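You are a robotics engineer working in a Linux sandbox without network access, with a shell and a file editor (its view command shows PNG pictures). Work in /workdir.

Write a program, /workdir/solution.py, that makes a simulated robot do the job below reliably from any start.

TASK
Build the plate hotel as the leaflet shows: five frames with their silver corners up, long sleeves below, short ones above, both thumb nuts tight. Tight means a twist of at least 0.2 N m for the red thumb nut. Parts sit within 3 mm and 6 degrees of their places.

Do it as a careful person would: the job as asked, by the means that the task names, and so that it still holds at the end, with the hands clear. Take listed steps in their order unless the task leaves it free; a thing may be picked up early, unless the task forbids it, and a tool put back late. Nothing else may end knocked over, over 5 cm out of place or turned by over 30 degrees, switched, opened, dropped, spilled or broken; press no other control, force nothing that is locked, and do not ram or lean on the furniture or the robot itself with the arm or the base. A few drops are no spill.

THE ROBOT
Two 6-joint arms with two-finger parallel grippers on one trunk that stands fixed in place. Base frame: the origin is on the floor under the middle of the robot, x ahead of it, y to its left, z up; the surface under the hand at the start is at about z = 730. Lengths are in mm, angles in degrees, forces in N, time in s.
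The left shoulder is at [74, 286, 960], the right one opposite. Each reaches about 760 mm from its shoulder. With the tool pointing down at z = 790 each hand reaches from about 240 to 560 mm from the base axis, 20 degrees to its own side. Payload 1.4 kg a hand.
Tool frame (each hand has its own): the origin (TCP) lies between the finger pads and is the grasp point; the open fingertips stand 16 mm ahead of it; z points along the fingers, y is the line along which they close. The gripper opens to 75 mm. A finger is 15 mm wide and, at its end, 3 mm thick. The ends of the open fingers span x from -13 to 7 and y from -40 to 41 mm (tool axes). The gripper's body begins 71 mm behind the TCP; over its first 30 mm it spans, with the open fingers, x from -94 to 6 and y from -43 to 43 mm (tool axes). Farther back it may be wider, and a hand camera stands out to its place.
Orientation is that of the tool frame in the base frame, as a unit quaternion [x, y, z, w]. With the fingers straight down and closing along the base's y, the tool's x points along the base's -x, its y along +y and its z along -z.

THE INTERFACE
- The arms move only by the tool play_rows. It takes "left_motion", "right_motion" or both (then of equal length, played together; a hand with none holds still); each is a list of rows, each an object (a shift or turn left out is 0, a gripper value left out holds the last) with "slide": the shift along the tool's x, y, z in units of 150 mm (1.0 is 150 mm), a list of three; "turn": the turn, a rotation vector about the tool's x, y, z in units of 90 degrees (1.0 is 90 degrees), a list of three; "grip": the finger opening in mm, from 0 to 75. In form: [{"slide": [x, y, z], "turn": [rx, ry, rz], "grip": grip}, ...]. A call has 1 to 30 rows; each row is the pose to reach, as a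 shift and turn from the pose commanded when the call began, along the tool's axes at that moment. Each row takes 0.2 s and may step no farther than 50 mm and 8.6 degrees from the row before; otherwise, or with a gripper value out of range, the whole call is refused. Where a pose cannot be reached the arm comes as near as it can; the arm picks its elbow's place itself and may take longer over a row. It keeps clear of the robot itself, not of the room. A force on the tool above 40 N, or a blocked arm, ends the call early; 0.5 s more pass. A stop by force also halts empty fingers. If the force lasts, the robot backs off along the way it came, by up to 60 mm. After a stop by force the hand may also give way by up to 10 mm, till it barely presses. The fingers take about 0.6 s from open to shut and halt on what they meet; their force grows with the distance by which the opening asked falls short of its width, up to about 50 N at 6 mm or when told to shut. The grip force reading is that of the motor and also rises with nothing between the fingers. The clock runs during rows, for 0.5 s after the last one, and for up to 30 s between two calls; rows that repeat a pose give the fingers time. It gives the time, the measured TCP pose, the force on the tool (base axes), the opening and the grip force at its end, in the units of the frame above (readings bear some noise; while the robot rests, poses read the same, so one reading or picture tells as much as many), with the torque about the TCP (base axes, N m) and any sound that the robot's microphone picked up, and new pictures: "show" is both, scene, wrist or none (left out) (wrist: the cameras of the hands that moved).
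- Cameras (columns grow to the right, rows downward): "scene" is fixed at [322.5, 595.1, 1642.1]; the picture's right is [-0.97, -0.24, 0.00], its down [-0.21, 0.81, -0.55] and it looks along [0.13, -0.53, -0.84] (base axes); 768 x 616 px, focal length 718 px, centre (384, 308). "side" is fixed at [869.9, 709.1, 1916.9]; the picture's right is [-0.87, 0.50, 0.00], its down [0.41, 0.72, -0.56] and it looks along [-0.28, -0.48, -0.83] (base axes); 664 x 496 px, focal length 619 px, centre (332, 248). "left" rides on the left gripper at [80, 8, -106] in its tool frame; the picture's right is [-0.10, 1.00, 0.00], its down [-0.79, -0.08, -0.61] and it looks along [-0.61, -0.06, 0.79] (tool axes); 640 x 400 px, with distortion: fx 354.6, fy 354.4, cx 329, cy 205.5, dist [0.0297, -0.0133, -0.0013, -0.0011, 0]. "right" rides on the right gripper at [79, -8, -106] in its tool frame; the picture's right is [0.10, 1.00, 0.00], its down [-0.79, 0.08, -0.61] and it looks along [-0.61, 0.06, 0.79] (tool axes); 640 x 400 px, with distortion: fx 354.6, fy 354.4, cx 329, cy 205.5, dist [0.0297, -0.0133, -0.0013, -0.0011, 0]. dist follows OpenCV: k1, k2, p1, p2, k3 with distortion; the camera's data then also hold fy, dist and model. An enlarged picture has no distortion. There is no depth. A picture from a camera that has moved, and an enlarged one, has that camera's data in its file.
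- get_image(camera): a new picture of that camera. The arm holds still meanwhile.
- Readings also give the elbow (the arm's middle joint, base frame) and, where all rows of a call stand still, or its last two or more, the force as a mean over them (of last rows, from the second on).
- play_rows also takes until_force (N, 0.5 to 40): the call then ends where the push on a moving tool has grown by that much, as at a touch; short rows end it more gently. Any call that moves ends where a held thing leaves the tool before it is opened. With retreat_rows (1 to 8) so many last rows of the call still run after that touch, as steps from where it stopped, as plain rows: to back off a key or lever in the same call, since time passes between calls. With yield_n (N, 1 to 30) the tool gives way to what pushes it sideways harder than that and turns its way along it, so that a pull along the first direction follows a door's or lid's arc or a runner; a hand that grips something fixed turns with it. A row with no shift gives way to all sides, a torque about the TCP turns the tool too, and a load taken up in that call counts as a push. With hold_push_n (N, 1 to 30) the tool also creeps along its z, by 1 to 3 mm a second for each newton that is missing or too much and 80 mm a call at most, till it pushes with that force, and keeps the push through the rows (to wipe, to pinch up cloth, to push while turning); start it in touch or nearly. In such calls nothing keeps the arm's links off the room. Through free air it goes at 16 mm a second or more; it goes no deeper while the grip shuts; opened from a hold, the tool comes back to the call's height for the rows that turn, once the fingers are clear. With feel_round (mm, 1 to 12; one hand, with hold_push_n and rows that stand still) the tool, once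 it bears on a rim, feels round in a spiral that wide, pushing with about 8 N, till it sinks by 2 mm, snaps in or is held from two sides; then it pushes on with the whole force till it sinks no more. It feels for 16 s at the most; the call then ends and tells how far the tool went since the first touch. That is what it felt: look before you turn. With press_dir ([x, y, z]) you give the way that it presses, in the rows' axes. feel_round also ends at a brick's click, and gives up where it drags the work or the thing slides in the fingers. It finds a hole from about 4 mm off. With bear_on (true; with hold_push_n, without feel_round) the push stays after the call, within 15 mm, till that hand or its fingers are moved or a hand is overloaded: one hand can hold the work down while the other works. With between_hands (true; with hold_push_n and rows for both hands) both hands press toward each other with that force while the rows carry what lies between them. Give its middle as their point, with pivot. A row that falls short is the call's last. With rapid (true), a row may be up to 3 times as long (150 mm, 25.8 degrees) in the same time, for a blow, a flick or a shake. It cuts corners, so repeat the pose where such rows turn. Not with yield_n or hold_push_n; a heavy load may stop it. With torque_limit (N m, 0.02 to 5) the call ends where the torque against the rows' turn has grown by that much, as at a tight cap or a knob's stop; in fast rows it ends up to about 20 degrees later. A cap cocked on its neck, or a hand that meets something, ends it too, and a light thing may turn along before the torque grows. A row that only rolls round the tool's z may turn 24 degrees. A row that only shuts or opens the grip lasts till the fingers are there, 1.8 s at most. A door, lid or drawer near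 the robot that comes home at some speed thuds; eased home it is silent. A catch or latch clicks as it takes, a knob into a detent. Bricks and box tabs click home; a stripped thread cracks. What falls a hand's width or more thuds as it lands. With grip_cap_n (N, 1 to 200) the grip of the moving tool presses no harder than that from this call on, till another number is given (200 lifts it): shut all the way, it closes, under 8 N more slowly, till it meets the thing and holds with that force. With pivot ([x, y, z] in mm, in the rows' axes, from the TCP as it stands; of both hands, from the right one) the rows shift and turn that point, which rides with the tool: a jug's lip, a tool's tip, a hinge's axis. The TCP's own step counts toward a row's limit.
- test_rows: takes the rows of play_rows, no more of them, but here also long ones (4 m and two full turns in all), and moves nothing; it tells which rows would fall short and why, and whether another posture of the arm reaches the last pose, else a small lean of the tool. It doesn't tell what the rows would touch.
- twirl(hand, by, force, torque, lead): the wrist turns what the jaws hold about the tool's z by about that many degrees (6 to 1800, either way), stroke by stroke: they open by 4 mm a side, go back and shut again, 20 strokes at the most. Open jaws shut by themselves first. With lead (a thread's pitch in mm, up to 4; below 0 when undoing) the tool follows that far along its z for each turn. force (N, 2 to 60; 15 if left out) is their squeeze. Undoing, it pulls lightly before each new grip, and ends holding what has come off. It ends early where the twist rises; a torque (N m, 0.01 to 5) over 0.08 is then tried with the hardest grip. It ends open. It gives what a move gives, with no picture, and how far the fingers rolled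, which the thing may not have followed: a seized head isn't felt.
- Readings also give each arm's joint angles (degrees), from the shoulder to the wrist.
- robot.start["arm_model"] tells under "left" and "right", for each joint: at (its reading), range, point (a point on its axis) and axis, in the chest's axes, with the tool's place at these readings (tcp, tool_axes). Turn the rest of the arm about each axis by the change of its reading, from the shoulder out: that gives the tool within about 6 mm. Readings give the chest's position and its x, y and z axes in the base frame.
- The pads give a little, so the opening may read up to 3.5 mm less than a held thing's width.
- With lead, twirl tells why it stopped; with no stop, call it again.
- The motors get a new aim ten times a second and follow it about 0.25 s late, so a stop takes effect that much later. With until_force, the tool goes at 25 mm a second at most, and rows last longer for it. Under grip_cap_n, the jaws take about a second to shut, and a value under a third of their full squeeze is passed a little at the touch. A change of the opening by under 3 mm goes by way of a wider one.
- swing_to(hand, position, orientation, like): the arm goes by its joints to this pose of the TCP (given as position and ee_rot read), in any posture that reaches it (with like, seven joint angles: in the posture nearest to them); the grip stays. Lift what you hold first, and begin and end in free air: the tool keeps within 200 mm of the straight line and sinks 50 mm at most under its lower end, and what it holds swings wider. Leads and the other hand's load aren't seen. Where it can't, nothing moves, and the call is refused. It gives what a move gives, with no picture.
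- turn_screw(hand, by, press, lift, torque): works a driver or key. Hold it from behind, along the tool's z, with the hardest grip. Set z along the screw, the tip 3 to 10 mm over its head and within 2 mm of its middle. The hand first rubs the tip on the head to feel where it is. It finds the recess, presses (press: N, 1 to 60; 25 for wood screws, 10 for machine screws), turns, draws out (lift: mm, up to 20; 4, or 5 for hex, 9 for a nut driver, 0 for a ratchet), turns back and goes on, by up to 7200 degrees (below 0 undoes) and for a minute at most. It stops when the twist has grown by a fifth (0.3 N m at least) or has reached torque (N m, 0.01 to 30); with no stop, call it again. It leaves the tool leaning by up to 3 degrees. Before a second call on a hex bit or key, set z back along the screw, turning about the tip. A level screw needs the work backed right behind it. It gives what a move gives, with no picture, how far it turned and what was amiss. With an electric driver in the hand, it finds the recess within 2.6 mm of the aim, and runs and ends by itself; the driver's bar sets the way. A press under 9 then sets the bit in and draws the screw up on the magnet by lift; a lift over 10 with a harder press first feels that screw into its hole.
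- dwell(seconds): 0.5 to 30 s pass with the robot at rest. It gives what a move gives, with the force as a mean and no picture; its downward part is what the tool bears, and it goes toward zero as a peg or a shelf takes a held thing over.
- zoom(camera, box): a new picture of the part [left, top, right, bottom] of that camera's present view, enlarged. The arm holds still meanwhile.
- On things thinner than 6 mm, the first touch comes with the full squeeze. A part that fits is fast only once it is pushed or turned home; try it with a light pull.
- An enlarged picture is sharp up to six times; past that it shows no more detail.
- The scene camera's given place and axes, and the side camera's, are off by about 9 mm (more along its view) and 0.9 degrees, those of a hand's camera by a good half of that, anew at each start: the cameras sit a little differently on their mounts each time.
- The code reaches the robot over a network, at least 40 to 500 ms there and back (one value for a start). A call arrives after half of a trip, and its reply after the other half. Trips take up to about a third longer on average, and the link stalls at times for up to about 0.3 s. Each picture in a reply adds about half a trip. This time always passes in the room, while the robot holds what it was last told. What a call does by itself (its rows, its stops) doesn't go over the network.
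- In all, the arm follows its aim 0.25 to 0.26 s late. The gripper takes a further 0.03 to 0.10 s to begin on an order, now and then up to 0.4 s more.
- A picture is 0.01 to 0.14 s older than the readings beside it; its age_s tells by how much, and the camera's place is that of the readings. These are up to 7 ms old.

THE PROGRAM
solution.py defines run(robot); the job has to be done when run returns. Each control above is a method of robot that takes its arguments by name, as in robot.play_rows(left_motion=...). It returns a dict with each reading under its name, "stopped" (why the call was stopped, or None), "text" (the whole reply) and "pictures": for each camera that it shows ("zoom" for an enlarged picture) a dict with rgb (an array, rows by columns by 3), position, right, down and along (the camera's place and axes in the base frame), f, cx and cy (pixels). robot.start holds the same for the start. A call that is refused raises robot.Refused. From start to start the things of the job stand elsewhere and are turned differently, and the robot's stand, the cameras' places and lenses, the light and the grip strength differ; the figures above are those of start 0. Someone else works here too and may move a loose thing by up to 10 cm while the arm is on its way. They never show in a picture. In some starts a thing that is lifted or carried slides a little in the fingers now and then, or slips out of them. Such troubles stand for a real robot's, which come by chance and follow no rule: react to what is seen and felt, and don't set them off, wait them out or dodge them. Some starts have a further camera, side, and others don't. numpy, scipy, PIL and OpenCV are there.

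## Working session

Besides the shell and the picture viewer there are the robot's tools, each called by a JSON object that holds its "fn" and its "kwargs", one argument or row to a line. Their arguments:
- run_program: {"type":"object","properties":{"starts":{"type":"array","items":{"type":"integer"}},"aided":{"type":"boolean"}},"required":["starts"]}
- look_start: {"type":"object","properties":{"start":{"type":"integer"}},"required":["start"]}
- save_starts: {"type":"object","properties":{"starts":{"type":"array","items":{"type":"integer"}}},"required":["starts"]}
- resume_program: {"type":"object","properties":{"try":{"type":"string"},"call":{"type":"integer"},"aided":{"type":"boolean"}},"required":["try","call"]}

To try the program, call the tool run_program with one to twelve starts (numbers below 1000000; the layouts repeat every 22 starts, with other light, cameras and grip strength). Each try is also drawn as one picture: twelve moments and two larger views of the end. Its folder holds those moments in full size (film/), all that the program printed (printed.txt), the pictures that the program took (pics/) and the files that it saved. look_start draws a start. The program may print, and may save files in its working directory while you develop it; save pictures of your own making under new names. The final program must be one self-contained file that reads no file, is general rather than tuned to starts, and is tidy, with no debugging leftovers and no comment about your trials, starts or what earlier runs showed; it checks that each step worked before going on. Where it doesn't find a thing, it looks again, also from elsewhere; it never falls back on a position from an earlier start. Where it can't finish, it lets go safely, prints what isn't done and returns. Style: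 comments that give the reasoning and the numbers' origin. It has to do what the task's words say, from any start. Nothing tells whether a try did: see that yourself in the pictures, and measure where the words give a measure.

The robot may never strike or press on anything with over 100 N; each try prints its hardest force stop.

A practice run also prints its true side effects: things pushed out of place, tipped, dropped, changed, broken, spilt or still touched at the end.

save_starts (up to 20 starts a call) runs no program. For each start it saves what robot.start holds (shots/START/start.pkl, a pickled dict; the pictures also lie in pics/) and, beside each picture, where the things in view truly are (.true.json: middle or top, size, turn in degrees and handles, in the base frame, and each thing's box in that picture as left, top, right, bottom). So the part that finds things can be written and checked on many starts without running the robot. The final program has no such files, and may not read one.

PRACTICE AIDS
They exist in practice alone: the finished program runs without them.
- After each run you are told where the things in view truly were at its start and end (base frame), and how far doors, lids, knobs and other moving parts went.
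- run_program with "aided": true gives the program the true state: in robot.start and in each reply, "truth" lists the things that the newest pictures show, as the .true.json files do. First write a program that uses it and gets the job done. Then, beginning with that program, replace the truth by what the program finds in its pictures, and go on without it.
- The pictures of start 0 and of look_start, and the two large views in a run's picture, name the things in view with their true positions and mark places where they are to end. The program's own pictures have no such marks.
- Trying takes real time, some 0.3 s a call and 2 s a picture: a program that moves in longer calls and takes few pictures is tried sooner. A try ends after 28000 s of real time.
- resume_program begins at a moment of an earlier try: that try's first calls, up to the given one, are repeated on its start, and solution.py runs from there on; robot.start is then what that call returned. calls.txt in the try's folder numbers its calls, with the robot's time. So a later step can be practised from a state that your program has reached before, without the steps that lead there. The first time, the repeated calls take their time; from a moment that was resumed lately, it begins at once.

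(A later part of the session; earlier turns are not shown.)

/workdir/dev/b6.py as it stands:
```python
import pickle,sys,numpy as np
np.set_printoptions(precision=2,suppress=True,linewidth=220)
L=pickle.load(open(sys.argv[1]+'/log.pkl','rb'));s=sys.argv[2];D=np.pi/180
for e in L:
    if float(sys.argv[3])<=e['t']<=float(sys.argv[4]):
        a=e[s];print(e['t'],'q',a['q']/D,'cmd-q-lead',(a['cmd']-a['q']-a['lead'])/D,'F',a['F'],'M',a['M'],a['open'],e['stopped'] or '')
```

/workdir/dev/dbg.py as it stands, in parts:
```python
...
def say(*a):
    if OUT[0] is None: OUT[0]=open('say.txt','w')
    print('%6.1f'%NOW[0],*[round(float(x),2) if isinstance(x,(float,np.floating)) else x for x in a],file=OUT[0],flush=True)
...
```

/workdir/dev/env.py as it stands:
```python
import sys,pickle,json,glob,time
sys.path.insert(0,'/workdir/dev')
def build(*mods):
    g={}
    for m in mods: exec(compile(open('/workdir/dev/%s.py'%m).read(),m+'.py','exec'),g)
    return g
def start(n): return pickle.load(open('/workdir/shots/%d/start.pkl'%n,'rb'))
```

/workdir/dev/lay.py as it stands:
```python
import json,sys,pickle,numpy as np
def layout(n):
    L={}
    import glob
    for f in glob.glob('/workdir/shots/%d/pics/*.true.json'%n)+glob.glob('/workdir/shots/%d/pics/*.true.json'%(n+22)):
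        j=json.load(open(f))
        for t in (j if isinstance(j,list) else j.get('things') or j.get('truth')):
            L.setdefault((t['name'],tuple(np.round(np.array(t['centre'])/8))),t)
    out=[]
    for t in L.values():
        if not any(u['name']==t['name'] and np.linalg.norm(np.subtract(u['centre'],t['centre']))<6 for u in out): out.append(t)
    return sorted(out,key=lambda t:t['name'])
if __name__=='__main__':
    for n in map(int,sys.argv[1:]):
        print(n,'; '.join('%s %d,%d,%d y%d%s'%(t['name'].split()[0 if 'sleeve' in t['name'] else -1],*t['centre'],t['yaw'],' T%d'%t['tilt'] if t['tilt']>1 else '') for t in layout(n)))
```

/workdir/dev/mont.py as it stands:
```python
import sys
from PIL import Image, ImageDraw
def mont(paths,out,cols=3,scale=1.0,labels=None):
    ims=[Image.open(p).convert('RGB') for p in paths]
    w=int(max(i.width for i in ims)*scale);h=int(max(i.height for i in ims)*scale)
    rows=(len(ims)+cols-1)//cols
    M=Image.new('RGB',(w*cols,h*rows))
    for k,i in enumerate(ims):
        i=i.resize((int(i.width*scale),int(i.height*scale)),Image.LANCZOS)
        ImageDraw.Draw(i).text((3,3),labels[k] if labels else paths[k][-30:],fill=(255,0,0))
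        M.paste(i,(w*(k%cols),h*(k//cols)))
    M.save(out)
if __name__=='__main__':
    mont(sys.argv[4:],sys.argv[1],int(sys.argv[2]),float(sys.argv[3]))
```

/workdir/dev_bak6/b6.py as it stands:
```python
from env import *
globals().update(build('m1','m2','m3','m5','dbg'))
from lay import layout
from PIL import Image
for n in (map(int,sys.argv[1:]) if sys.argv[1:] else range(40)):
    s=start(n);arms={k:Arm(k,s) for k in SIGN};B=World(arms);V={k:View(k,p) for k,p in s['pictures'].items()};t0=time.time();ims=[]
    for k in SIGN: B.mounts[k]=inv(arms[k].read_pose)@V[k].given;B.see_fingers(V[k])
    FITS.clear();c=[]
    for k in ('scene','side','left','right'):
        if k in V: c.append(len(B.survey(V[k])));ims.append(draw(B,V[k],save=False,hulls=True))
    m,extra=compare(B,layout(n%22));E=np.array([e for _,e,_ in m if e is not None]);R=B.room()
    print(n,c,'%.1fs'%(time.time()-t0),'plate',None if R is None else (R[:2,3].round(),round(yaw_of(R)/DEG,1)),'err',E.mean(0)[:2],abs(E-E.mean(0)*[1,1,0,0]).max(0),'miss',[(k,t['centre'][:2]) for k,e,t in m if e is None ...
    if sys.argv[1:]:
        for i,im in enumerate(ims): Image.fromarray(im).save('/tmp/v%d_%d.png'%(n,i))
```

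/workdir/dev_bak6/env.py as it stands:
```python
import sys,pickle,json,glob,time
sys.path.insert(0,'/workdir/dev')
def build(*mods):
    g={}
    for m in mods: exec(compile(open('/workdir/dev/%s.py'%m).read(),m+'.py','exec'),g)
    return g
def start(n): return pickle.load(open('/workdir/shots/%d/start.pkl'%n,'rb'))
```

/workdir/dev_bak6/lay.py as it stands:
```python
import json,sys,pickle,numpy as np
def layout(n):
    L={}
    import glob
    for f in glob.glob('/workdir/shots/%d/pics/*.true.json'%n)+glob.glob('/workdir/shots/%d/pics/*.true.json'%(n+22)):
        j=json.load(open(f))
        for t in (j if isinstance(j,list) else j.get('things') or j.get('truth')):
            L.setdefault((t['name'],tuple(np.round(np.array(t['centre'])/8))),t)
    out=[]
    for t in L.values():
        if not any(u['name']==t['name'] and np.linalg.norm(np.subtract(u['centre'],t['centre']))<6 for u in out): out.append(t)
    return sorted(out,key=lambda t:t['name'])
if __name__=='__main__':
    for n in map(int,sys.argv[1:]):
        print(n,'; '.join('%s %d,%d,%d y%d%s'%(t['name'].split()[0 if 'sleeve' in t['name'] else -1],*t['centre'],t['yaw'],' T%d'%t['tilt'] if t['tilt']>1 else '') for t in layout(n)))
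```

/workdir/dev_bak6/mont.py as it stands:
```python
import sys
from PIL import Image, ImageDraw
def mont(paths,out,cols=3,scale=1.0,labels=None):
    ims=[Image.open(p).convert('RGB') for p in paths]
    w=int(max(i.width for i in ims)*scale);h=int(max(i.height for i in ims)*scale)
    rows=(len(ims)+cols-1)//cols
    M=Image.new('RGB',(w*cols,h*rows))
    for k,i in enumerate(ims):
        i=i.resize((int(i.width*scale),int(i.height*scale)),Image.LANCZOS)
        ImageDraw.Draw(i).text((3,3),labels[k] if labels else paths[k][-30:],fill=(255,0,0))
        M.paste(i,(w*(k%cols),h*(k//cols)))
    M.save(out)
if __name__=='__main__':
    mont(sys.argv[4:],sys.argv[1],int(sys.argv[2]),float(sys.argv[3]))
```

```bash
cd /workdir/runs && for d in 019_start9 019_start19 019_start2 020_start10 020_start5; do echo == $d; grep -h "take frame\|sunk\|^ *[0-9.]* take\|MISHAP" $d/say.txt | awk '/take/{k=$3" "$4; t=$0; sub(/.*tilt/,"",t); k=k" "substr(t,1,5)} /sunk/{ if (k ~ /frame/) print k, $0} /MISHAP/{print}' | cut -c1-150; done
```

```text
== 019_start9
  75.3 MISHAP a move was stopped: stopped in row 6 (right hand): the held thing left the tool; the commanded pose is now the measured one
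frame right  34.0  123.5   sunk 8.81 [-0.07  1.74 -0.22  0.22  0.11  0.  ]
frame left  34.0  286.8   sunk 12.11 [ 0.07  1.08  0.26 -0.21  0.06 -0.21]
frame left  39.9  456.1   sunk 12.4 [-0.01  1.01  0.22 -0.47 -0.1  -0.16]
 526.5 MISHAP the fingers missed the short sleeve
 539.8 MISHAP the short sleeve is not where it was
frame right  40.0  659.7   sunk 1.42 [ 0.14  4.48  0.75 -0.19  0.02 -0.23]
frame right  40.0  676.7   sunk 12.52 [-0.03  1.35 -0.02 -0.04 -0.07 -0.02]
frame left  33.8  868.9   sunk 10.54 [ 0.04  1.37  0.09 -0.15 -0.16 -0.05]
1133.2 MISHAP a move was stopped: stopped in row 22 (right hand): the held thing left the tool; the commanded pose is now the measured one
1161.8 MISHAP a move was stopped: stopped in row 12 (left hand): the held thing left the tool; the commanded pose is now the measured one
== 019_start19
frame left  39.9  150.3   sunk 10.32 [ 0.01  3.14 -1.    0.88  0.11  0.1 ]
 308.2 MISHAP a move was stopped: stopped in row 9 (right hand): the held thing left the tool; the commanded pose is now the measured one
 331.5 MISHAP a move was stopped: stopped in row 5 (right hand): the held thing left the tool; the commanded pose is now the measured one
frame right  40.0  382.3   sunk 9.46 [-0.06  1.78 -0.27  0.26  0.15  0.07]
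 518.3 MISHAP the fingers missed the frame
frame left  40.0  580.5   sunk 0.55 [-0.01  3.95  1.85 -1.29 -0.21 -0.01]
frame left  40.0  615.3   sunk -0.93 [-0.11  4.11  1.43 -0.33 -0.2  -0.01]
frame left  40.0  652.0   sunk -3.28 [ 0.04  3.73  2.21  0.51  0.61 -0.08]
frame left  40.0  689.9   sunk 0.59 [ 0.01  3.82  2.21 -1.23  0.07  0.04]
 691.7 MISHAP the frame does not go on its rod
frame left  40.1  772.7   sunk -1.77 [-0.26  3.86  1.73  0.35  0.27  0.06]
frame left  40.1  803.2   sunk 11.75 [-0.04  1.51  0.75 -0.55 -0.2   0.07]
frame left  40.0  966.8   sunk -4.07 [-0.13  3.98  1.91  0.49  0.13 -0.07]
frame left  40.0 1002.4   sunk -0.83 [-0.03  4.05  1.73 -0.95 -0.07  0.01]
frame left  40.0 1036.8   sunk -0.57 [-0.05  3.63  2.64 -1.42 -0.01 -0.06]
frame left  40.0 1070.9   sunk -2.02 [-0.16  3.9   2.28 -1.24 -0.13  0.06]
1072.9 MISHAP the frame does not go on its rod
== 019_start2
frame left  34.0  191.4   sunk 3.09 [-0.19  4.27  0.76 -0.28 -1.14 -0.17]
frame left  34.0  207.5   sunk 15.17 [-0.    1.41 -0.28  0.19 -0.09 -0.05]
frame left  40.0  356.3   sunk 13.49 [-0.01  1.63 -0.41  0.38 -0.13 -0.02]
frame right  40.0  505.4   sunk 2.5 [ 0.1   4.36  0.28  0.1   0.25 -0.13]
frame right  40.0  517.0   sunk 20.39 [-0.04  1.71 -0.11  0.17 -0.25 -0.03]
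frame right  40.0  655.8   sunk 3.11 [ 0.05  3.89  0.81 -0.24  0.22 -0.18]
frame right  40.0  664.8   sunk 8.49 [-0.06  1.72  0.18 -0.18 -0.   -0.07]
 723.6 MISHAP the right arm is held up
 740.5 MISHAP the right arm is held up
 756.3 MISHAP the right arm is held up
frame left  39.9  846.8   sunk 21.48 [ 0.01  2.42  0.25 -0.36  0.55  0.38]
1337.6 MISHAP a move was stopped: stopped in row 5 (right hand): the held thing left the tool; the commanded pose is now the measured one
== 020_start10
frame left  40.0  109.9   sunk 2.36 [-0.1   4.49  0.14  0.14  0.02 -0.12]
frame left  40.0  131.1   sunk 2.42 [ 0.07  4.21  0.55 -0.01  0.22  0.09]
frame left  40.0  151.5   sunk 2.59 [ 0.02  4.09  0.83 -0.42  0.14 -0.01]
frame left  40.0  195.1   sunk 2.65 [-0.09  4.59 -0.01  0.05  0.04  0.01]
 197.4 MISHAP the frame does not go on its rod
frame left  40.0  275.0   sunk 2.27 [ 0.1   4.55 -0.23  0.51 -0.11  0.11]
frame left  40.0  301.9   sunk 17.95 [-0.02  1.47 -0.04  0.29  0.    0.05]
frame right  40.0  489.1   sunk 8.98 [-0.01  1.97 -0.21  0.06 -0.06 -0.04]
frame left  39.9  666.0   sunk 9.69 [-0.01  1.72 -0.03  0.02 -0.1  -0.07]
frame right  44.9  852.4   sunk 14.88 [-0.03  1.76  0.13  0.18 -0.01 -0.1 ]
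frame right  39.8 1034.7   sunk 15.15 [-0.02  1.66 -0.03  0.25  0.07  0.  ]
1371.4 MISHAP stopped in row 14 (right hand): the held thing left the tool; the commanded pose is now the measured one
1396.8 MISHAP the right arm is held up
1425.5 MISHAP the right arm is held up
1454.3 MISHAP the right arm is held up
1482.9 MISHAP the right arm is held up
1511.8 MISHAP the right arm is held up
1540.7 MISHAP the right arm is held up
== 020_start5
frame left  34.0  123.1   sunk 1.48 [-0.14  4.23  0.77 -0.13 -0.65  0.  ]
frame left  34.0  139.5   sunk 3.16 [ 0.02  4.53  0.02  0.09 -0.3   0.05]
frame left  34.0  155.1   sunk 3.12 [-0.02  4.34  0.4  -0.09 -0.33  0.02]
frame left  34.0  176.9   sunk 2.74 [ 0.04  4.27  0.68 -0.43 -0.15  0.02]
 178.8 MISHAP the frame does not go on its rod
frame left  40.0  244.7   sunk 2.57 [ 0.03  4.48  0.27  0.12 -0.11  0.02]
frame left  40.0  262.2   sunk 11.27 [ 0.03  1.64 -0.44  0.41 -0.04 -0.03]
frame left  40.0  415.3   sunk 2.56 [ 0.02  4.39  0.29 -0.1  -0.31  0.09]
frame left  40.0  441.6   sunk 1.18 [-0.04  4.32  0.86 -0.48  0.04  0.02]
frame left  40.0  460.6   sunk 20.09 [-0.02  1.51 -0.04  0.2  -0.15  0.13]
frame right  40.0  612.8   sunk 7.85 [-0.08  1.69  0.4  -0.12 -0.25  0.01]
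frame left  50.0  749.4   sunk 4.46 [-0.1   3.88  0.1   0.8  -0.65 -0.03]
frame left  50.0  782.1   sunk 2.36 [0.05 4.41 0.04 0.63 0.09 0.1 ]
frame left  50.0  797.8   sunk 12.75 [ 0.04  1.26 -0.27  0.3  -0.21  0.09]
frame right  40.0  943.3   sunk 0.43 [ 0.03  4.12  0.72  1.1  -0.69 -0.08]
frame right  40.0  982.9   sunk -1.87 [ 0.    4.07  1.24  1.07 -1.14  0.09]
frame right  40.0  999.5   sunk 1.87 [-0.01  4.01  0.85  0.73 -0.68 -0.17]
1001.3 MISHAP the frame does not go on its rod
frame right  39.3 1066.1   sunk 0.21 [-0.11  4.22  0.85  0.75 -1.03 -0.05]
frame right  39.3 1113.7   sunk 1.88 [-0.01  3.73  0.74  2.58  0.52 -0.69]
frame right  39.3 1130.1   sunk 1.73 [-0.2   3.9   0.95  0.64 -0.77 -0.14]
1132.0 MISHAP the frame does not go on its rod
frame right  39.6 1197.7   sunk 0.8 [ 0.05  3.84  0.9   1.52  0.19 -0.5 ]
frame right  39.6 1225.2   sunk 0.71 [-0.03  4.13  0.53  1.22 -0.18 -0.06]
frame right  39.6 1243.0   sunk 0.64 [ 0.08  4.06  0.92  0.57 -0.5  -0.05]
frame right  39.6 1273.3   sunk 2.57 [-0.02  4.27  0.52  0.24 -0.36 -0.17]
1275.4 MISHAP the frame does not go on its rod
frame right  39.6 1331.7   sunk 17.68 [ 0.07  2.33  0.69 -0.23  0.35  0.2 ]
1402.7 MISHAP the right arm is held up
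1648.2 MISHAP stopped in row 16 (right hand): the held thing left the tool; the commanded pose is now the measured one
1709.7 MISHAP stopped in row 9 (right hand): the held thing left the tool; the commanded pose is now the measured one
1731.0 MISHAP the right arm is held up
1755.8 MISHAP the right arm is held up
1811.0 MISHAP stopped in row 9 (right hand): the held thing left the tool; the commanded pose is now the measured one
1833.0 MISHAP the right arm is held up
```

```bash
cd /workdir/runs/020_start10 && rm -f /tmp/m.png; python3 ../../dev/mont.py /tmp/m.png 2 0.6 d024_left.jpg d027_rightzoom.jpg d035_rightzoom.jpg d039_rightzoom.jpg 2>&1 | tail -1; ls d02[4-7]*
```

```text
d024_left.jpg
d025_leftrod.jpg
d026_rightobs.jpg
d027_rightzoom.jpg
```

```bash
cd /workdir/runs && cat > ../dev/rt.py <<'EOF'
import sys,os,glob,re
d=sys.argv[1];T={}
for l in open(d+'/say.txt'):
    m=re.match(r' *([\d.]+) +pic (\d+)',l)
    if m: T[int(m[2])]=float(m[1])
F=sorted(glob.glob(d+'/d[0-9]*.jpg'));t0=os.path.getmtime(F[0])
print([(int(os.path.basename(f)[1:4]),round(T.get(int(os.path.basename(f)[1:4]),0)),round(os.path.getmtime(f)-t0)) for f in F[::20]+F[-1:]])
EOF
for d in 020_start10 020_start5 019_start9; do python3 ../dev/rt.py $d; done; ps aux --sort=-%cpu | head -5; awk '$1>1050 && $1<1182' 020_start10/say.txt | cut -c1-180 | tail -50
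```

```text
[(1, 0, 0), (21, 90, 109), (41, 160, 209), (61, 255, 335), (81, 349, 462), (101, 432, 567), (121, 556, 713), (141, 657, 839), (161, 773, 977), (181, 861, 1100), (201, 957, 1230), (221, 1043, 1357), (241, 1436, 2213), (252, 1534, 2343)]
[(1, 0, 0), (21, 80, 115), (41, 168, 238), (61, 259, 361), (81, 350, 486), (101, 427, 577), (121, 502, 678), (141, 600, 810), (161, 693, 925), (181, 767, 1026), (201, 836, 1124), (221, 907, 1234), (241, 964, 1323), (261, 1052, 1450), (281, 1094, 1517), (301, 1178, 1637), (321, 1216, 1698), (341, 1302, 1811), (361, 1655, 2711), (373, 1827, 3119)]
[(1, 0, 0), (21, 89, 111), (41, 171, 214), (61, 273, 342), (81, 368, 478), (101, 448, 613), (121, 574, 755), (141, 648, 842), (161, 742, 952), (181, 855, 1078), (197, 1158, 1776)]
USER       PID %CPU %MEM    VSZ   RSS TTY      STAT START   TIME COMMAND
root      3503  0.2  0.0      0     0 ?        I    06:29   0:30 [kdamond.0]
root         1  0.2  0.3  65972 13680 ?        S<Ll 04:35   0:47 /process_api --firecracker-init --addr 0.0.0.0:2024 --max-ws-buffer-size 32768 --block-local-connections --log-vsock-port 5002 --control-vsock-port 5001 --listen-vsock-port 2024 --tcp-readiness-only --auth-required
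root      5296  0.0  0.0      0     0 ?        I    08:15   0:00 [kworker/1:0-cgroup_pidlist_destroy]
1054.7     pic 222 right  fi0.98/1.00 |base [0.73 7.46 0.14 0.76]
1054.7   way up nut 0.68 0.52
1060.0    trim [ 2.05 -0.31  0.13] [-0.15 -0.41  0.13]
1061.3    trim [ 1.15 -0.06 -0.21] [-0.1  -0.07  0.25]
1063.1   shut 25.5 60.5
1067.4     pic 223 right  nu1.00/0.60 |base [0.73 7.46 0.14 0.76] |nut [5.5  3.93 0.52 0.05]
1077.9     pic 224 right  nu0.91/0.62 |base [0.73 7.46 0.14 0.76] |nut [ 2.59  6.3   0.4  -0.05]
1077.9     pic 225 right rod rod!0.00/0.50 |base [0.73 7.46 0.14 0.76] |nut [ 2.59  6.3   0.4  -0.05]
1077.9     pic 226 left obs nu0.87/0.46 |base [0.77 7.47 0.14 0.77] |nut [2.1  6.04 0.58 0.09]
1077.9     pic 227 left zoom nu0.87/0.57 rod1.00/0.94 |base [1.01 7.51 0.14 0.86] |nut [2.08 5.89 0.4  0.07]
1077.9    trim [2.99 1.65 4.7 ] [ 0.53 -0.93  0.14]
1081.3    trim [1.12 0.42 3.62] [ 0.16 -0.57  0.29]
1082.7    trim [0.55 0.25 1.78] [ 0.02 -0.27  0.35]
1083.8    trim [-0.64 -0.16 -1.68] [-0.13  0.15  0.37]
1084.9    trim [0.32 0.22 0.24] [-0.07 -0.03  0.38]
1084.9   left 0.4 moved 5.4
1084.9     pic 228 right  nu1.00/0.62 |base [1.05 7.52 0.14 0.87] |nut [ 2.48  5.88 -0.7   0.34]
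1084.9     pic 229 right rod rod1.00/0.94 |base [1.29 6.94 0.14 0.95] |nut [ 2.41  6.31 -0.65  0.35]
1084.9     pic 230 left obs nu0.91/0.46 |base [1.29 6.91 0.14 0.95] |nut [ 2.36  6.18 -0.24  0.35]
1084.9     pic 231 left zoom nu0.87/0.57 rod1.00/1.00 |base [1.31 6.85 0.14 0.96] |nut [ 2.58  6.18 -0.21  0.47]
1084.9    trim [ 1.86 -0.41  1.32] [-0.31 -0.36  0.28]
1088.3    trim [-0.53 -0.71  0.16] [-0.07  0.28 -0.29]
1089.4    trim [-0.6  -0.45  0.2 ] [ 0.1   0.35 -0.5 ]
1090.5    trim [-0.81 -0.14  0.11] [ 0.16  0.36 -0.37]
1091.7    trim [-0.38 -0.38  0.51] [ 0.03  0.23 -0.28]
1091.7   left 0.58 moved 2.38
1093.5    sink short 2.64 [ 0.01  1.69  0.09 -0.05 -0.15 -0.27]
1093.5    sink short 2.64 [ 0.01  1.69  0.09 -0.05 -0.15 -0.27]
1093.5   sunk 4.38 [ 0.01  1.69  0.09 -0.05 -0.15 -0.27]
1106.1     pic 232 left confirm nu0.59/1.00 |base [1.34 6.7  0.14 0.98]
1106.1   found at 210.08 209.0
1106.1 STATE 655 14 True
1106.1     pic 233 scene  
1106.1 screw right 78.46 -31.54 210.21 46.0
1115.1     pic 234 right  fi0.96/1.00 |base [0.96 7.6  0.14 0.7 ]
1132.9   turned 210.21 26.5 17.0 [-2.35 -0.78 -3.16 -1.14  0.75  1.1 ] twist 0.01 0.04
1145.0   turned 209.87 26.9 17.0 [-2.32 -0.81 -3.93 -0.86  0.57  1.18] twist 0.06 0.04
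1157.0   turned 209.52 26.5 17.2 [-2.44 -0.73 -3.52 -1.14  0.59  1.18] twist 0.03 0.04
1168.9   turned 209.18 26.2 16.5 [-2.31 -0.64 -2.05 -0.72  0.61  1.12] twist 0.05 0.04
1180.7   turned 208.83 26.2 17.3 [-1.51 -0.48 -2.32 -1.06  0.13  1.06] twist 0.04 0.04
```

```bash
cd /workdir/runs/020_start5 && awk '$1>1330' say.txt | grep -v "trim\|STATE\|scene" | cut -c1-200; python3 ../../dev/b6.py . right 1620 1650 | cut -c1-200;  python3 ../../dev/b6.py . right 1690 1712| cut -c1-200; python3 ../../dev/b6.py ../020_start10 right 1345 1372| cut -c1-200
```

```text
1330.4    sink short 8.37 [0.04 3.24 0.32 0.19 0.1  0.11]
1331.7   sunk 17.68 [ 0.07  2.33  0.69 -0.23  0.35  0.2 ]
1333.5   down to 190.5 seat 190.0 192.44 [-0.    0.03  0.15  0.21 -0.12 -0.  ]
1335.1   TEXT w 1 (row 1: the arm can't take that pose from this posture; short by 0.0 mm and 5.0 degrees) | right joints allow a turn about the tool's z of: [90.0, -150.0] | chest position: [-0.3, -0
1338.9     pic 347 left confirm fr0.80/0.96
1338.9   found at 190.58 190.0
1338.9 station 0 [533.21  42.45] 88.01 40.63 best 40.63 stay 40.63 []
1338.9 take nut right [ 533.49 -333.71  730.28] cost 1.47 tilt 38.0 width 27.2 pitch 0
1349.7     pic 349 right  fi0.99/1.00
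1349.7   way up nut 0.65 0.5
1355.6   shut 25.6 50.1
1359.1     pic 350 right  nu1.00/0.60
1368.0     pic 351 right  nu0.86/0.62
1368.0     pic 352 right rod rod1.00/0.94
1368.0     pic 353 left obs nu0.92/0.52
1368.0     pic 354 left zoom nu0.87/0.71 rod1.00/1.00
1371.1   left 0.69 moved 4.85
1372.7    sink short 3.46 [-0.08  1.63  0.29 -0.22 -0.23 -0.13]
1374.0    sink short 3.32 [-0.07  1.97  0.34 -0.23 -0.22 -0.12]
1375.2   sunk 3.82 [-0.09  2.33  0.35 -0.22 -0.23 -0.14]
1386.0     pic 355 left confirm nu0.59/1.00
1386.0   found at 209.9 209.0
1386.0 screw right 88.79 -31.21 209.9 46.0
1393.2     pic 357 right  fi0.92/1.00
1396.8     pic 358 left confirm nu!0.46/1.00 nu0.61/1.00
1396.8   found at 209.35 209.9
1402.7   TEXT he arm can: row 8 (row 8: the arm would meet the other arm; short by 1.0 mm and 4.0 degrees) | right joints allow a turn about the tool's z of: [70.0, 0.0] | chest position: [-0.3, -0.2,
1402.7 held up [  0.99   9.84 -18.87  19.01   5.65  15.82]
1402.7 MISHAP the right arm is held up
1412.3 screw right 88.88 -31.12 209.5 46.0
1417.2     pic 360 right  fi0.98/1.00
1434.0   turned 209.5 26.4 16.4 [ 0.11  0.04 -1.02 -0.51  0.02  0.76] twist 0.04 0.03
1445.5   turned 209.12 26.4 18.4 [-0.06 -0.02  0.33 -0.8   0.09  0.79] twist 0.05 0.03
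1456.8   turned 208.75 26.4 17.9 [-0.7   0.28  0.04 -0.8  -0.06  0.87] twist 0.05 0.03
1468.1   turned 208.37 26.4 17.3 [-0.07  0.29  1.36 -0.77 -0.17  0.88] twist 0.01 0.03
1479.3   turned 208.0 26.4 17.9 [ 0.52  0.4  -2.65 -0.52 -0.1   0.88] twist 0.04 0.03
1490.6   turned 207.62 26.4 17.4 [ 0.32  0.39 -1.81 -0.69  0.11  0.84] twist 0.02 0.03
1501.6   turned 207.25 26.4 16.8 [ 0.64  0.33 -1.46 -0.75 -0.03  1.05] twist 0.03 0.03
1513.0   turned 206.87 26.4 18.7 [ 1.64  0.52  1.11 -0.29 -0.56  0.65] twist 0.07 0.03
1524.2   turned 206.5 26.4 19.5 [ 1.06  0.35  0.35 -0.7  -0.42  0.88] twist 0.01 0.03
1535.6   turned 206.12 26.4 18.6 [ 0.73  0.4   0.38 -0.09 -0.14  0.8 ] twist 0.01 0.03
1547.0   turned 205.75 26.0 19.3 [ 1.56  0.49  1.27 -0.5  -0.24  0.61] twist 0.03 0.03
1558.2   turned 205.37 26.4 17.3 [ 0.56  0.17  0.34 -0.6  -0.38  0.67] twist 0.05 0.03
1569.4   turned 205.0 26.4 19.7 [ 0.81  0.43 -0.49 -0.81 -0.22  0.7 ] twist 0.05 0.03
1581.0   turned 204.62 26.4 16.4 [ 1.31  0.15  1.72 -0.65 -0.4   0.77] twist 0.03 0.03
1592.2   turned 204.25 26.4 17.4 [ 0.8   0.21 -0.47 -0.85 -0.08  0.72] twist 0.0 0.03
1603.5   turned 203.87 26.4 19.7 [ 1.75  0.42  0.98 -0.65 -0.41  0.77] twist 0.03 0.03
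1614.9   turned 203.5 26.4 17.1 [ 0.4   0.44 -1.58 -0.71 -0.07  0.38] twist 0.04 0.03
1626.1   turned 203.12 26.0 19.1 [ 1.37  0.69  1.06 -0.72 -0.69  0.82] twist 0.06 0.03
1637.5   turned 202.75 26.4 17.8 [ 9.09  0.23  0.5  -0.51 -1.27  0.04] twist 0.17 0.03
1648.2 MISHAP stopped in row 16 (right hand): the held thing left the tool; the commanded pose is now the measured one
1654.7 screw right 88.82 -31.18 202.46 46.0
1659.5     pic 362 right  fi0.98/1.00
1676.2   turned 202.46 26.4 17.6 [ 5.57 -0.03  1.42 -0.44 -0.57  0.49] twist 0.22 0.02
1687.7   turned 202.08 26.4 21.0 [ 4.03 -0.31  1.26 -0.63 -0.62  0.64] twist 0.22 0.02
1694.9   turned 202.0 26.0 31.7 [-4.19 -0.85 -2.43 -1.63  0.84  1.68] twist 0.23 0.02
1702.1   turned 202.0 26.0 43.1 [-3.87 -0.55 -3.18 -1.65  0.72  1.8 ] twist 0.3 0.02
1709.7 MISHAP stopped in row 9 (right hand): the held thing left the tool; the commanded pose is now the measured one
1715.9 screw right 88.81 -31.19 202.08 46.0
1720.7     pic 364 right  fi0.98/1.00
1725.2     pic 365 left confirm nu!0.44/1.00 nu0.59/1.00
1725.2   found at 202.3 202.08
1731.0   TEXT he arm can: row 8 (row 8: the arm would meet the other arm; short by 1.0 mm and 4.0 degrees) | right joints allow a turn about the tool's z of: [70.0, 0.0] | chest position: [-0.3, -0.2,
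1731.0 held up [  1.04   9.13 -17.6   17.57   5.25  14.32]
1731.0 MISHAP the right arm is held up
1740.4 screw right 88.83 -31.17 202.34 46.0
1745.2     pic 367 right  fi0.97/1.00
1749.7     pic 368 left confirm nu!0.46/1.00 nu0.59/1.00
1749.7   found at 202.24 202.34
1755.8   TEXT he arm can: row 8 (row 8: the arm would meet the other arm; short by 1.0 mm and 4.0 degrees) | right joints allow a turn about the tool's z of: [70.0, 0.0] | chest position: [-0.3, -0.2,
1755.8 held up [  1.07   9.49 -18.25  17.94   5.43  14.8 ]
1755.8 MISHAP the right arm is held up
1765.4 screw right 88.81 -31.19 202.22 46.0
1770.3     pic 370 right  fi0.97/1.00
1787.3   turned 202.22 26.4 16.5 [10.95 -0.62 -0.42 -0.05 -1.38 -0.29] twist 0.08 0.07
1795.3   turned 202.0 23.2 33.8 [-8.01 -2.5  -2.56 -1.63  1.25  1.72] twist 0.11 0.07
1803.4   turned 202.0 23.2 34.3 [-7.97 -2.32 -3.04 -1.66  0.98  1.66] twist 0.16 0.07
1811.0 MISHAP stopped in row 9 (right hand): the held thing left the tool; the commanded pose is now the measured one
1817.5 screw right 88.79 -31.21 202.08 46.0
1822.3     pic 372 right  fi0.99/1.00
1826.8     pic 373 left confirm nu!0.39/1.00 nu0.56/0.98
1826.8   found at 202.36 202.08
1833.0   TEXT he arm can: row 9 (row 9: the arm would meet the other arm; short by 1.0 mm and 4.0 degrees) | right joints allow a turn about the tool's z of: [70.0, 0.0] | chest position: [-0.3, -0.2,
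1833.0 held up [  1.     9.46 -18.36  18.59   5.45  15.54]
1833.0 MISHAP the right arm is held up
1842.4 END cpu 106.84
1620.2 q [ 17.24  50.51 -46.1   69.59 -40.36 -62.06] cmd-q-lead [-0.38  1.11  0.12  1.23 -1.21 -1.28] F [-1.5, 0.0, -0.1] M [-0.03, -0.04, -0.03] 42.4 
1621.9 q [ 17.23  50.81 -46.8   70.96 -40.91 -62.78] cmd-q-lead [-0.37  0.8   0.82 -0.14 -0.66 -0.56] F [-3.3, 0.7, -0.6] M [-0.08, -0.09, -0.06] 26.0 
1626.1 q [ 37.61  50.24 -45.29  69.73  44.9   60.8 ] cmd-q-lead [ 0.16  1.28 -0.39  0.84  0.04  1.83] F [-3.3, -4.6, -1.1] M [-0.15, 0.11, 0.09] 26.0 
1627.4 q [ 37.59  50.67 -45.78  70.5   44.95  62.34] cmd-q-lead [ 0.18  0.86  0.1   0.06 -0.01  0.29] F [-3.5, -3.6, -1.3] M [0.0, -0.03, 0.01] 42.0 
1631.7 q [ 17.21  50.3  -45.49  68.97 -40.48 -62.07] cmd-q-lead [-0.35  1.3  -0.36  1.75 -1.09 -1.27] F [-0.1, 0.2, 0.6] M [-0.03, -0.04, -0.03] 42.0 
1633.3 q [ 17.23  50.56 -46.    70.35 -40.89 -62.59] cmd-q-lead [-0.37  1.04  0.15  0.36 -0.68 -0.76] F [-2.9, -0.2, 1.1] M [-0.07, 0.02, -0.04] 26.4 
1637.5 q [ 36.96  50.83 -45.87  69.25  45.39  60.74] cmd-q-lead [ 0.8   0.66  0.32  1.21 -0.44  1.9 ] F [-1.4, -5.2, -1.4] M [-0.14, 0.07, 0.2] 26.4 
1638.6 q [ 37.66  50.38 -45.    69.02  45.43  62.02] cmd-q-lead [ 0.1   1.11 -0.56  1.45 -0.49  0.61] F [0.6, 0.0, 1.0] M [-0.04, 0.02, 0.02] 42.4 
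1642.8 q [ 17.26  50.56 -46.02  69.31 -40.39 -61.98] cmd-q-lead [-0.4   1.01  0.3   1.3  -1.18 -1.37] F [-0.9, 0.0, 0.1] M [-0.02, -0.01, -0.03] 42.4 
1644.5 q [ 17.22  50.36 -45.64  70.06 -40.93 -62.55] cmd-q-lead [-0.36  1.21 -0.08  0.55 -0.64 -0.8 ] F [-1.0, -0.1, 1.5] M [-0.04, 0.1, -0.08] 26.4 
1648.2 q [ 34.47  34.49 -16.32  36.45  34.22  32.66] cmd-q-lead [  3.29  16.98 -29.11  33.91  10.73  29.98] F [1.3, 1.7, 2.2] M [-0.01, -0.05, -0.02] 6.4 stopped in row 16 (right hand): the held thing
1691.2 q [28.35 27.06 -1.94 23.93  6.35  4.17] cmd-q-lead [-0.3  -1.34  0.4  -0.71 -0.86 -0.79] F [3.8, 2.4, -0.1] M [0.01, 0.05, -0.07] 42.4 
1692.4 q [28.37 26.97 -1.91 23.78  6.16  3.84] cmd-q-lead [-0.31 -1.26  0.37 -0.55 -0.67 -0.46] F [2.0, 2.6, 0.0] M [-0.18, -0.1, -0.15] 26.4 
1694.9 q [ 37.73  50.79 -45.92  71.01  43.59  60.44] cmd-q-lead [ 0.05  1.03 -0.03 -0.37  1.35  2.28] F [-3.0, -4.2, 0.3] M [-0.01, 0.05, 0.25] 26.0 
1695.9 q [ 37.77  50.5  -45.28  70.74  44.07  62.13] cmd-q-lead [ 0.02  1.32 -0.67 -0.11  0.87  0.59] F [-0.9, -3.2, 0.0] M [0.01, 0.08, 0.02] 42.0 
1698.3 q [28.48 27.18 -2.15 24.13  6.49  4.5 ] cmd-q-lead [-0.43 -1.47  0.61 -0.9  -1.   -1.12] F [3.3, 2.0, 0.0] M [-0.03, 0.02, -0.04] 42.0 
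1699.6 q [28.34 27.1  -2.01 23.9   6.08  3.75] cmd-q-lead [-0.28 -1.39  0.47 -0.67 -0.58 -0.37] F [4.4, 3.2, 1.2] M [-0.22, 0.14, -0.12] 26.0 
1702.1 q [ 37.74  50.7  -45.52  70.54  43.66  60.25] cmd-q-lead [ 0.04  1.12 -0.43  0.09  1.28  2.46] F [-4.3, -4.2, 0.0] M [-0.1, 0.17, 0.32] 26.0 
1703.1 q [ 37.73  50.67 -45.27  70.44  43.96  62.32] cmd-q-lead [ 0.06  1.16 -0.67  0.19  0.98  0.4 ] F [-4.6, -4.3, -1.4] M [0.02, 0.01, 0.03] 42.0 
1705.6 q [28.36 27.17 -2.28 24.43  6.41  4.2 ] cmd-q-lead [-0.31 -1.46  0.73 -1.2  -0.92 -0.82] F [2.4, 1.6, -0.6] M [-0.03, 0.05, -0.02] 42.0 
1706.8 q [28.38 27.14 -2.2  24.33  6.19  3.91] cmd-q-lead [-0.32 -1.43  0.66 -1.1  -0.7  -0.53] F [3.8, 4.0, -0.1] M [-0.32, -0.02, -0.17] 26.0 
1709.7 q [ 38.58  50.28 -45.49  72.58  42.2   61.23] cmd-q-lead [-0.8   1.54 -0.46 -1.94  2.74  1.49] F [1.1, 1.7, 0.8] M [-0.04, -0.04, -0.03] 0.0 stopped in row 9 (right hand): the held thing left t
1347.8 q [ 31.93  50.22 -44.53  60.78  38.91  51.02] cmd-q-lead [ 0.16  2.25 -2.83  1.98  1.08  1.69] F [-4.5, -4.1, -0.5] M [-0.1, 0.09, 0.12] 26.5 
1349.1 q [ 32.02  50.59 -45.16  61.46  39.3   52.19] cmd-q-lead [ 0.07  1.88 -2.2   1.3   0.69  0.52] F [-5.2, -4.5, -1.3] M [0.04, 0.01, 0.03] 42.3 
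1353.6 q [ 12.86  50.74 -45.54  61.62 -41.25 -58.51] cmd-q-lead [-0.24  1.97 -2.3   1.54 -0.99 -0.58] F [-6.2, 0.1, -2.8] M [0.0, -0.03, -0.05] 42.3 
1355.9 q [ 12.84  51.37 -46.8   62.72 -41.71 -58.97] cmd-q-lead [-0.21  1.33 -1.04  0.44 -0.53 -0.12] F [1.6, 0.8, 2.1] M [-0.1, 0.08, -0.03] 26.5 
1360.0 q [ 31.86  50.36 -44.73  60.56  39.27  50.67] cmd-q-lead [ 0.23  2.09 -2.51  2.1   0.72  2.05] F [-4.3, -4.0, -0.6] M [0.0, 0.01, 0.23] 26.7 
1361.3 q [ 31.87  50.6  -44.97  61.09  39.58  51.95] cmd-q-lead [ 0.22  1.85 -2.27  1.57  0.41  0.77] F [-4.5, -3.9, -2.3] M [0.01, 0.01, 0.05] 42.6 
1365.7 q [ 12.87  50.87 -45.77  61.31 -41.24 -58.  ] cmd-q-lead [-0.25  1.81 -1.95  1.75 -1.01 -1.09] F [-6.9, -0.1, -2.3] M [0.0, -0.01, -0.05] 42.6 
1367.8 q [ 12.85  50.71 -45.44  61.66 -41.46 -58.51] cmd-q-lead [-0.23  1.97 -2.27  1.41 -0.79 -0.58] F [-3.3, 1.0, 0.3] M [0.02, 0.07, -0.07] 26.5 
1371.4 q [ 29.81  36.52 -18.9   39.46  25.86  25.48] cmd-q-lead [  2.28  15.91 -28.22  23.09  14.13  27.24] F [2.0, 2.1, 1.7] M [-0.01, 0.04, -0.01] 5.3 stopped in row 14 (right hand): the held thing 
```

```bash
cd /workdir/runs/020_start10 && python3 - <<'EOF'
import cv2,numpy as np,glob
out=[]
for f in ['d232_leftconfirm.jpg','d234_right.jpg','d237_leftconfirm.jpg','../020_start5/d355_leftconfirm.jpg','../020_start5/d358_leftconfirm.jpg','../020_start5/d365_leftconfirm.jpg']:
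    im=cv2.imread(f);b,g,r=[c.astype(int) for c in cv2.split(im)]
    m=((r-g>70)&(r-b>70)&(g>25)).astype(np.uint8);m=cv2.erode(m,np.ones((7,7)))
    n,lab,st,cen=cv2.connectedComponentsWithStats(m);k=1+st[1:,4].argmax();x,y=cen[k].astype(int)
    im=cv2.copyMakeBorder(im,100,100,100,100,0);out.append(cv2.resize(im[y:y+200,x:x+200],None,fx=2,fy=2))
cv2.imwrite('/tmp/m.png',np.vstack([np.hstack(out[:3]),np.hstack(out[3:])]))
EOF
```

```text
(no output)
```

View /tmp/m.png

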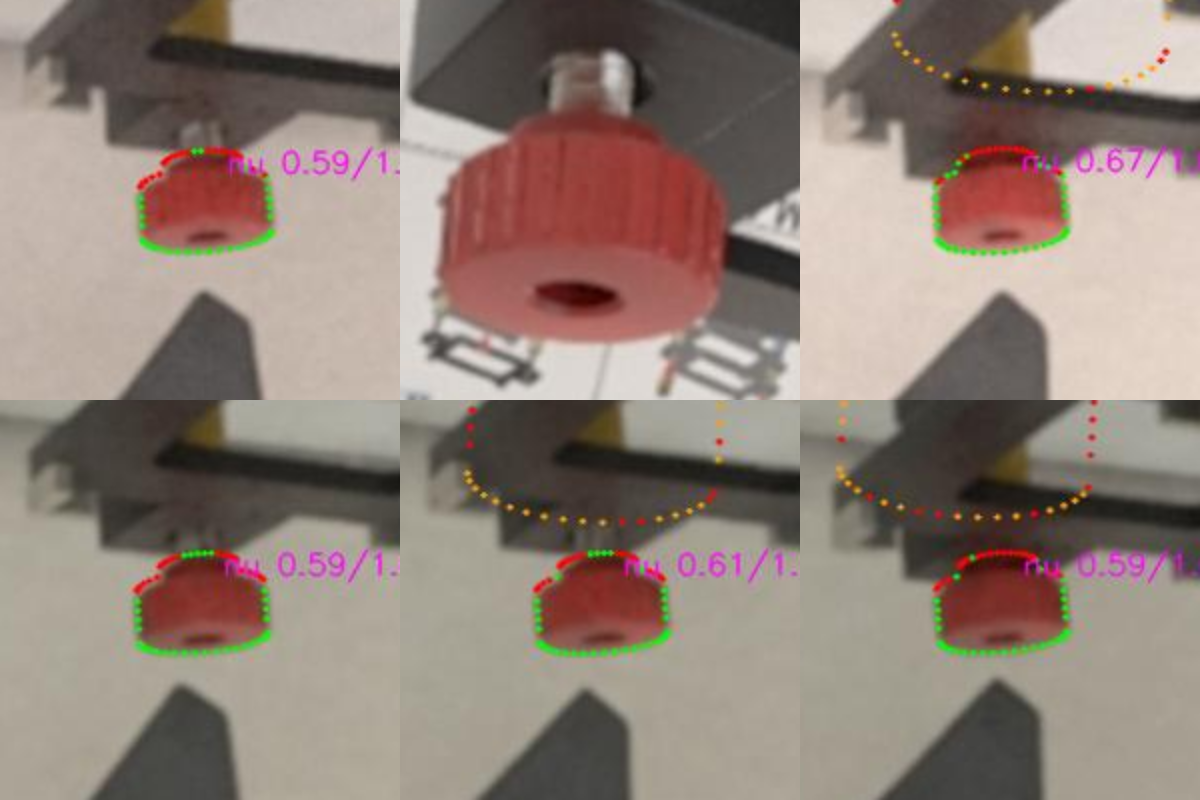

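```bash
cd /workdir/runs/020_start10 && awk '$1>=399 && $1<420' say.txt | grep "trim\|left " | grep -v pic| cut -c1-150; python3 ../../dev/b6.py . left 398 420 | cut -c1-150; awk '$1>=950 && $1<977' say.txt | grep "trim\|left " | grep -v pic| cut -c1-150;  python3 ../../dev/b6.py . left 949 977 | cut -c1-150
```

```text
 399.1    trim [ 1.08 -0.58  2.37] [-0.21 -0.95 -0.09]
 402.2    trim [ 0.53 -0.14  1.9 ] [-0.06 -0.76 -0.07]
 403.3    trim [ 0.54 -0.18  1.82] [-0.06 -0.76 -0.08]
 404.6    trim [ 0.45 -0.05 -2.79] [ 0.16 -0.33 -0.13]
 405.9    trim [ 3.4  -1.67  5.42] [-0.23 -1.11 -0.19]
 405.9   left 4.36 moved 3.99
 405.9    trim [ 2.84 -1.61  4.55] [-0.27 -1.09 -0.1 ]
 409.4    trim [ 1.86 -0.81  3.52] [ 0.03 -0.73 -0.25]
 410.7    trim [ 0.57 -0.48  2.8 ] [ 0.11 -0.38 -0.24]
 412.0    trim [-0.26  0.1   0.46] [ 0.26 -0.12 -0.2 ]
 412.0   left 0.33 moved 5.41
 412.0    trim [-1.02  0.06  0.69] [-0.01 -0.19 -0.17]
 415.3    trim [ 1.62 -0.83  4.2 ] [-0.16 -0.77 -0.24]
 416.6    trim [ 1.71 -0.89  3.98] [-0.11 -0.66 -0.29]
 417.9    trim [ 1.24 -0.93  3.36] [-0.07 -0.52 -0.35]
 419.5    trim [-0.47  0.2   1.67] [ 0.28 -0.13 -0.51]
 419.5   left 0.84 moved 1.13
399.1 q [-22.86  38.02 -32.33  45.9    0.7   -1.86] cmd-q-lead [ 0.18 -1.64  0.38 -0.68 -0.41 -0.23] F [4.6, -2.5, 1.7] M [0.02, 0.04, -0.04] 16.8 
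402.2 q [-22.87  38.12 -32.57  45.75   0.9   -1.8 ] cmd-q-lead [ 0.06 -1.57 -0.21 -0.76 -0.09  0.02] F [2.4, -1.5, 0.6] M [0.02, 0.07, 0.01] 16.8 
403.3 q [-22.88  38.11 -32.57  45.77   0.89  -1.81] cmd-q-lead [ 0.02 -1.7   0.   -0.01  0.01  0.01] F [4.2, -2.0, 0.5] M [0.01, -0.02, 0.01] 16.8 
404.6 q [-22.86  37.62 -32.64  45.83   0.89  -1.89] cmd-q-lead [-0.03 -1.44  0.07 -0.06  0.    0.07] F [4.4, -1.3, 1.1] M [0.0, 0.03, 0.03] 16.8 
405.9 q [-22.97  37.51 -30.96  45.13   0.79  -1.89] cmd-q-lead [ 0.11  0.11 -0.11 -0.82  0.1  -0.  ] F [1.6, 0.1, 0.3] M [0.03, 0.07, -0.01] 16.8 
409.4 q [-22.87  37.45 -31.04  44.76   0.9   -2.05] cmd-q-lead [-0.07 -1.54 -0.42 -0.9  -0.02 -0.62] F [1.8, -0.1, -1.4] M [0.03, 0.02, -0.01] 16.8 
410.7 q [-22.87  37.37 -30.92  44.36   0.84  -2.01] cmd-q-lead [-0.   -1.67 -0.12 -0.92  0.06 -0.04] F [-0.4, -0.3, -0.8] M [0.01, 0.01, 0.03] 16.8 
412.0 q [-22.85  37.35 -31.32  44.51   0.92  -2.  ] cmd-q-lead [-0.02 -1.98  0.4  -1.18 -0.08 -0.01] F [2.5, -1.0, 1.4] M [-0.02, 0.05, -0.03] 16.8 
415.3 q [-22.86  37.26 -30.64  44.55   0.91  -2.04] cmd-q-lead [ 0.02 -1.57  0.43  0.03 -0.03 -0.69] F [3.4, -1.5, 0.0] M [0.02, 0.01, -0.05] 16.8 
416.6 q [-22.81  37.06 -30.31  44.19   0.86  -2.09] cmd-q-lead [-0.05 -1.63 -0.33 -0.95  0.05  0.05] F [-0.8, -0.4, -0.7] M [0.05, 0.08, 0.03] 16.8 
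417.9 q [-22.88  37.01 -30.3   44.09   0.8   -2.12] cmd-q-lead [ 0.07 -1.74 -0.01 -1.19  0.06  0.03] F [1.1, -0.5, -1.0] M [0.04, 0.09, -0.02] 16.8 
419.5 q [-22.87  36.97 -30.4   43.7    0.85  -2.35] cmd-q-lead [-0.01 -2.04  0.1  -1.24 -0.05 -0.54] F [1.4, -1.0, -1.0] M [0.02, 0.05, 0.02] 16.8 
 950.0    trim [ 1.29 -1.02 -0.15] [-0.65  0.2   0.  ]
 953.4    trim [ 1.26 -1.    0.44] [-0.56  0.17 -0.19]
 954.7    trim [ 1.08 -0.73  0.29] [-0.35  0.12 -0.53]
 956.0    trim [-1.38  0.32 -0.99] [-0.09  0.69 -0.56]
 957.2    trim [ 2.37 -1.24  6.44] [-0.44 -0.27 -0.7 ]
 957.2   left 3.72 moved 6.68
 957.2    trim [ 2.31 -1.11  6.2 ] [-0.62 -0.25 -0.62]
 960.4    trim [ 2.38 -1.34  5.81] [-0.58 -0.16 -0.69]
 961.8    trim [-0.09 -0.54  3.57] [-0.3   0.49 -0.82]
 963.3    trim [ 0.01 -0.24 -2.83] [-0.06  1.1  -0.57]
 964.4    trim [-0.08 -0.43  1.06] [-0.24  0.86 -0.62]
 964.4   left 0.61 moved 5.72
 964.4    trim [-0.43 -0.3   4.34] [-0.18  0.5  -0.52]
 967.7    trim [ 0.18 -0.33  3.68] [-0.03  0.49 -0.7 ]
 969.0    trim [-0.01 -0.25  3.25] [-0.06  0.53 -0.62]
 970.5    trim [ 0.03 -0.29  2.61] [-0.01  0.59 -0.69]
 972.0    trim [-0.08 -0.44 -4.78] [ 0.25  1.36 -0.69]
 972.0   left 1.96 moved 9.13
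 972.0    trim [-0.47 -0.3  -4.81] [-0.09  1.39 -0.65]
 975.3    trim [ 0.35 -0.74  1.88] [-0.24  0.74 -0.94]
 976.6    trim [ 0.13 -0.37  1.14] [-0.35  0.9  -0.36]
 976.6   left 0.6 moved 5.98
950.0 q [-22.66  35.68 -25.31  39.97   1.44  -1.99] cmd-q-lead [ 0.11 -1.84  1.32 -1.39  0.56  0.51] F [4.1, -0.6, 2.0] M [0.04, 0.05, 0.0] 16.6 
953.4 q [-22.69  35.72 -25.23  39.85   1.38  -2.12] cmd-q-lead [ 0.03  0.01 -0.17 -1.09  0.06 -0.84] F [-1.9, 0.7, -0.4] M [0.06, 0.0, -0.02] 16.6 
954.7 q [-22.75  35.75 -25.31  39.84   1.33  -2.53] cmd-q-lead [ 0.06 -0.04  0.08 -1.24  0.05 -0.56] F [-2.3, 1.2, -1.1] M [0.04, 0.01, -0.03] 16.6 
956.0 q [-22.71  35.78 -25.34  39.21   1.32  -2.57] cmd-q-lead [-0.04 -0.03  0.03 -0.92  0.01 -0.69] F [-0.6, -0.1, 0.5] M [0.05, 0.03, -0.02] 16.6 
957.2 q [-22.69  35.74 -24.1   39.04   1.25  -2.71] cmd-q-lead [-0.02  0.03 -0.    0.17  0.08 -0.73] F [1.5, -1.0, 1.5] M [0.04, 0.04, -0.02] 16.6 
960.4 q [-22.77  35.61 -24.06  38.97   1.32  -2.68] cmd-q-lead [ 0.11 -1.78 -0.24 -1.27  0.05  0.05] F [-0.6, 0.1, -1.6] M [0.0, 0.03, 0.02] 16.6 
961.8 q [-22.83  35.5  -24.1   38.38   1.22  -2.79] cmd-q-lead [ 0.06 -1.82  0.04 -0.9   0.1  -0.66] F [2.7, -1.5, 0.2] M [0.05, 0.03, -0.02] 16.6 
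963.3 q [-22.8   34.83 -24.14  38.46   1.42  -2.56] cmd-q-lead [-0.03 -1.61  0.04 -0.08  0.72  0.8 ] F [3.7, -2.3, 0.4] M [0.0, 0.06, 0.02] 16.6 
964.4 q [-22.72  35.24 -23.85  38.16   1.3   -2.56] cmd-q-lead [-0.09  1.4  -0.28  0.3   0.13  0.  ] F [-2.9, 1.0, -0.8] M [-0.01, 0.02, -0.01] 16.6 
967.7 q [-22.68  35.56 -24.14  38.46   1.34  -2.68] cmd-q-lead [-0.   -1.63 -0.23  0.08  0.   -0.71] F [0.1, 0.3, -0.7] M [0.01, -0.07, -0.04] 16.6 
969.0 q [-22.69  35.61 -24.29  38.57   1.38  -2.58] cmd-q-lead [ 0.   -1.88  0.15 -0.11 -0.04 -0.1 ] F [0.6, -0.9, -1.9] M [-0.02, -0.05, -0.01] 16.6 
970.5 q [-22.66  35.5  -24.23  38.52   1.33  -2.66] cmd-q-lead [-0.03 -2.05 -0.06  0.06  0.05  0.08] F [1.1, -0.6, -1.5] M [0.02, -0.06, 0.0] 16.6 
972.0 q [-22.68  34.67 -24.15  38.43   1.27  -2.62] cmd-q-lead [ 0.02 -1.59 -0.08  0.09  0.06 -0.04] F [3.1, -0.7, 0.6] M [-0.04, 0.02, -0.04] 16.6 
975.3 q [-22.67  35.34 -23.98  38.31   1.23  -2.87] cmd-q-lead [ 0.04  1.53 -0.57  0.4   0.13 -0.65] F [-2.0, 1.8, -0.3] M [0.03, -0.04, -0.01] 16.6 
976.6 q [-22.7   35.32 -24.09  38.32   1.52  -2.27] cmd-q-lead [ 0.03  0.02  0.12 -1.06  0.65  0.51] F [1.4, -0.3, 1.0] M [0.01, 0.05, 0.03] 16.6 
```

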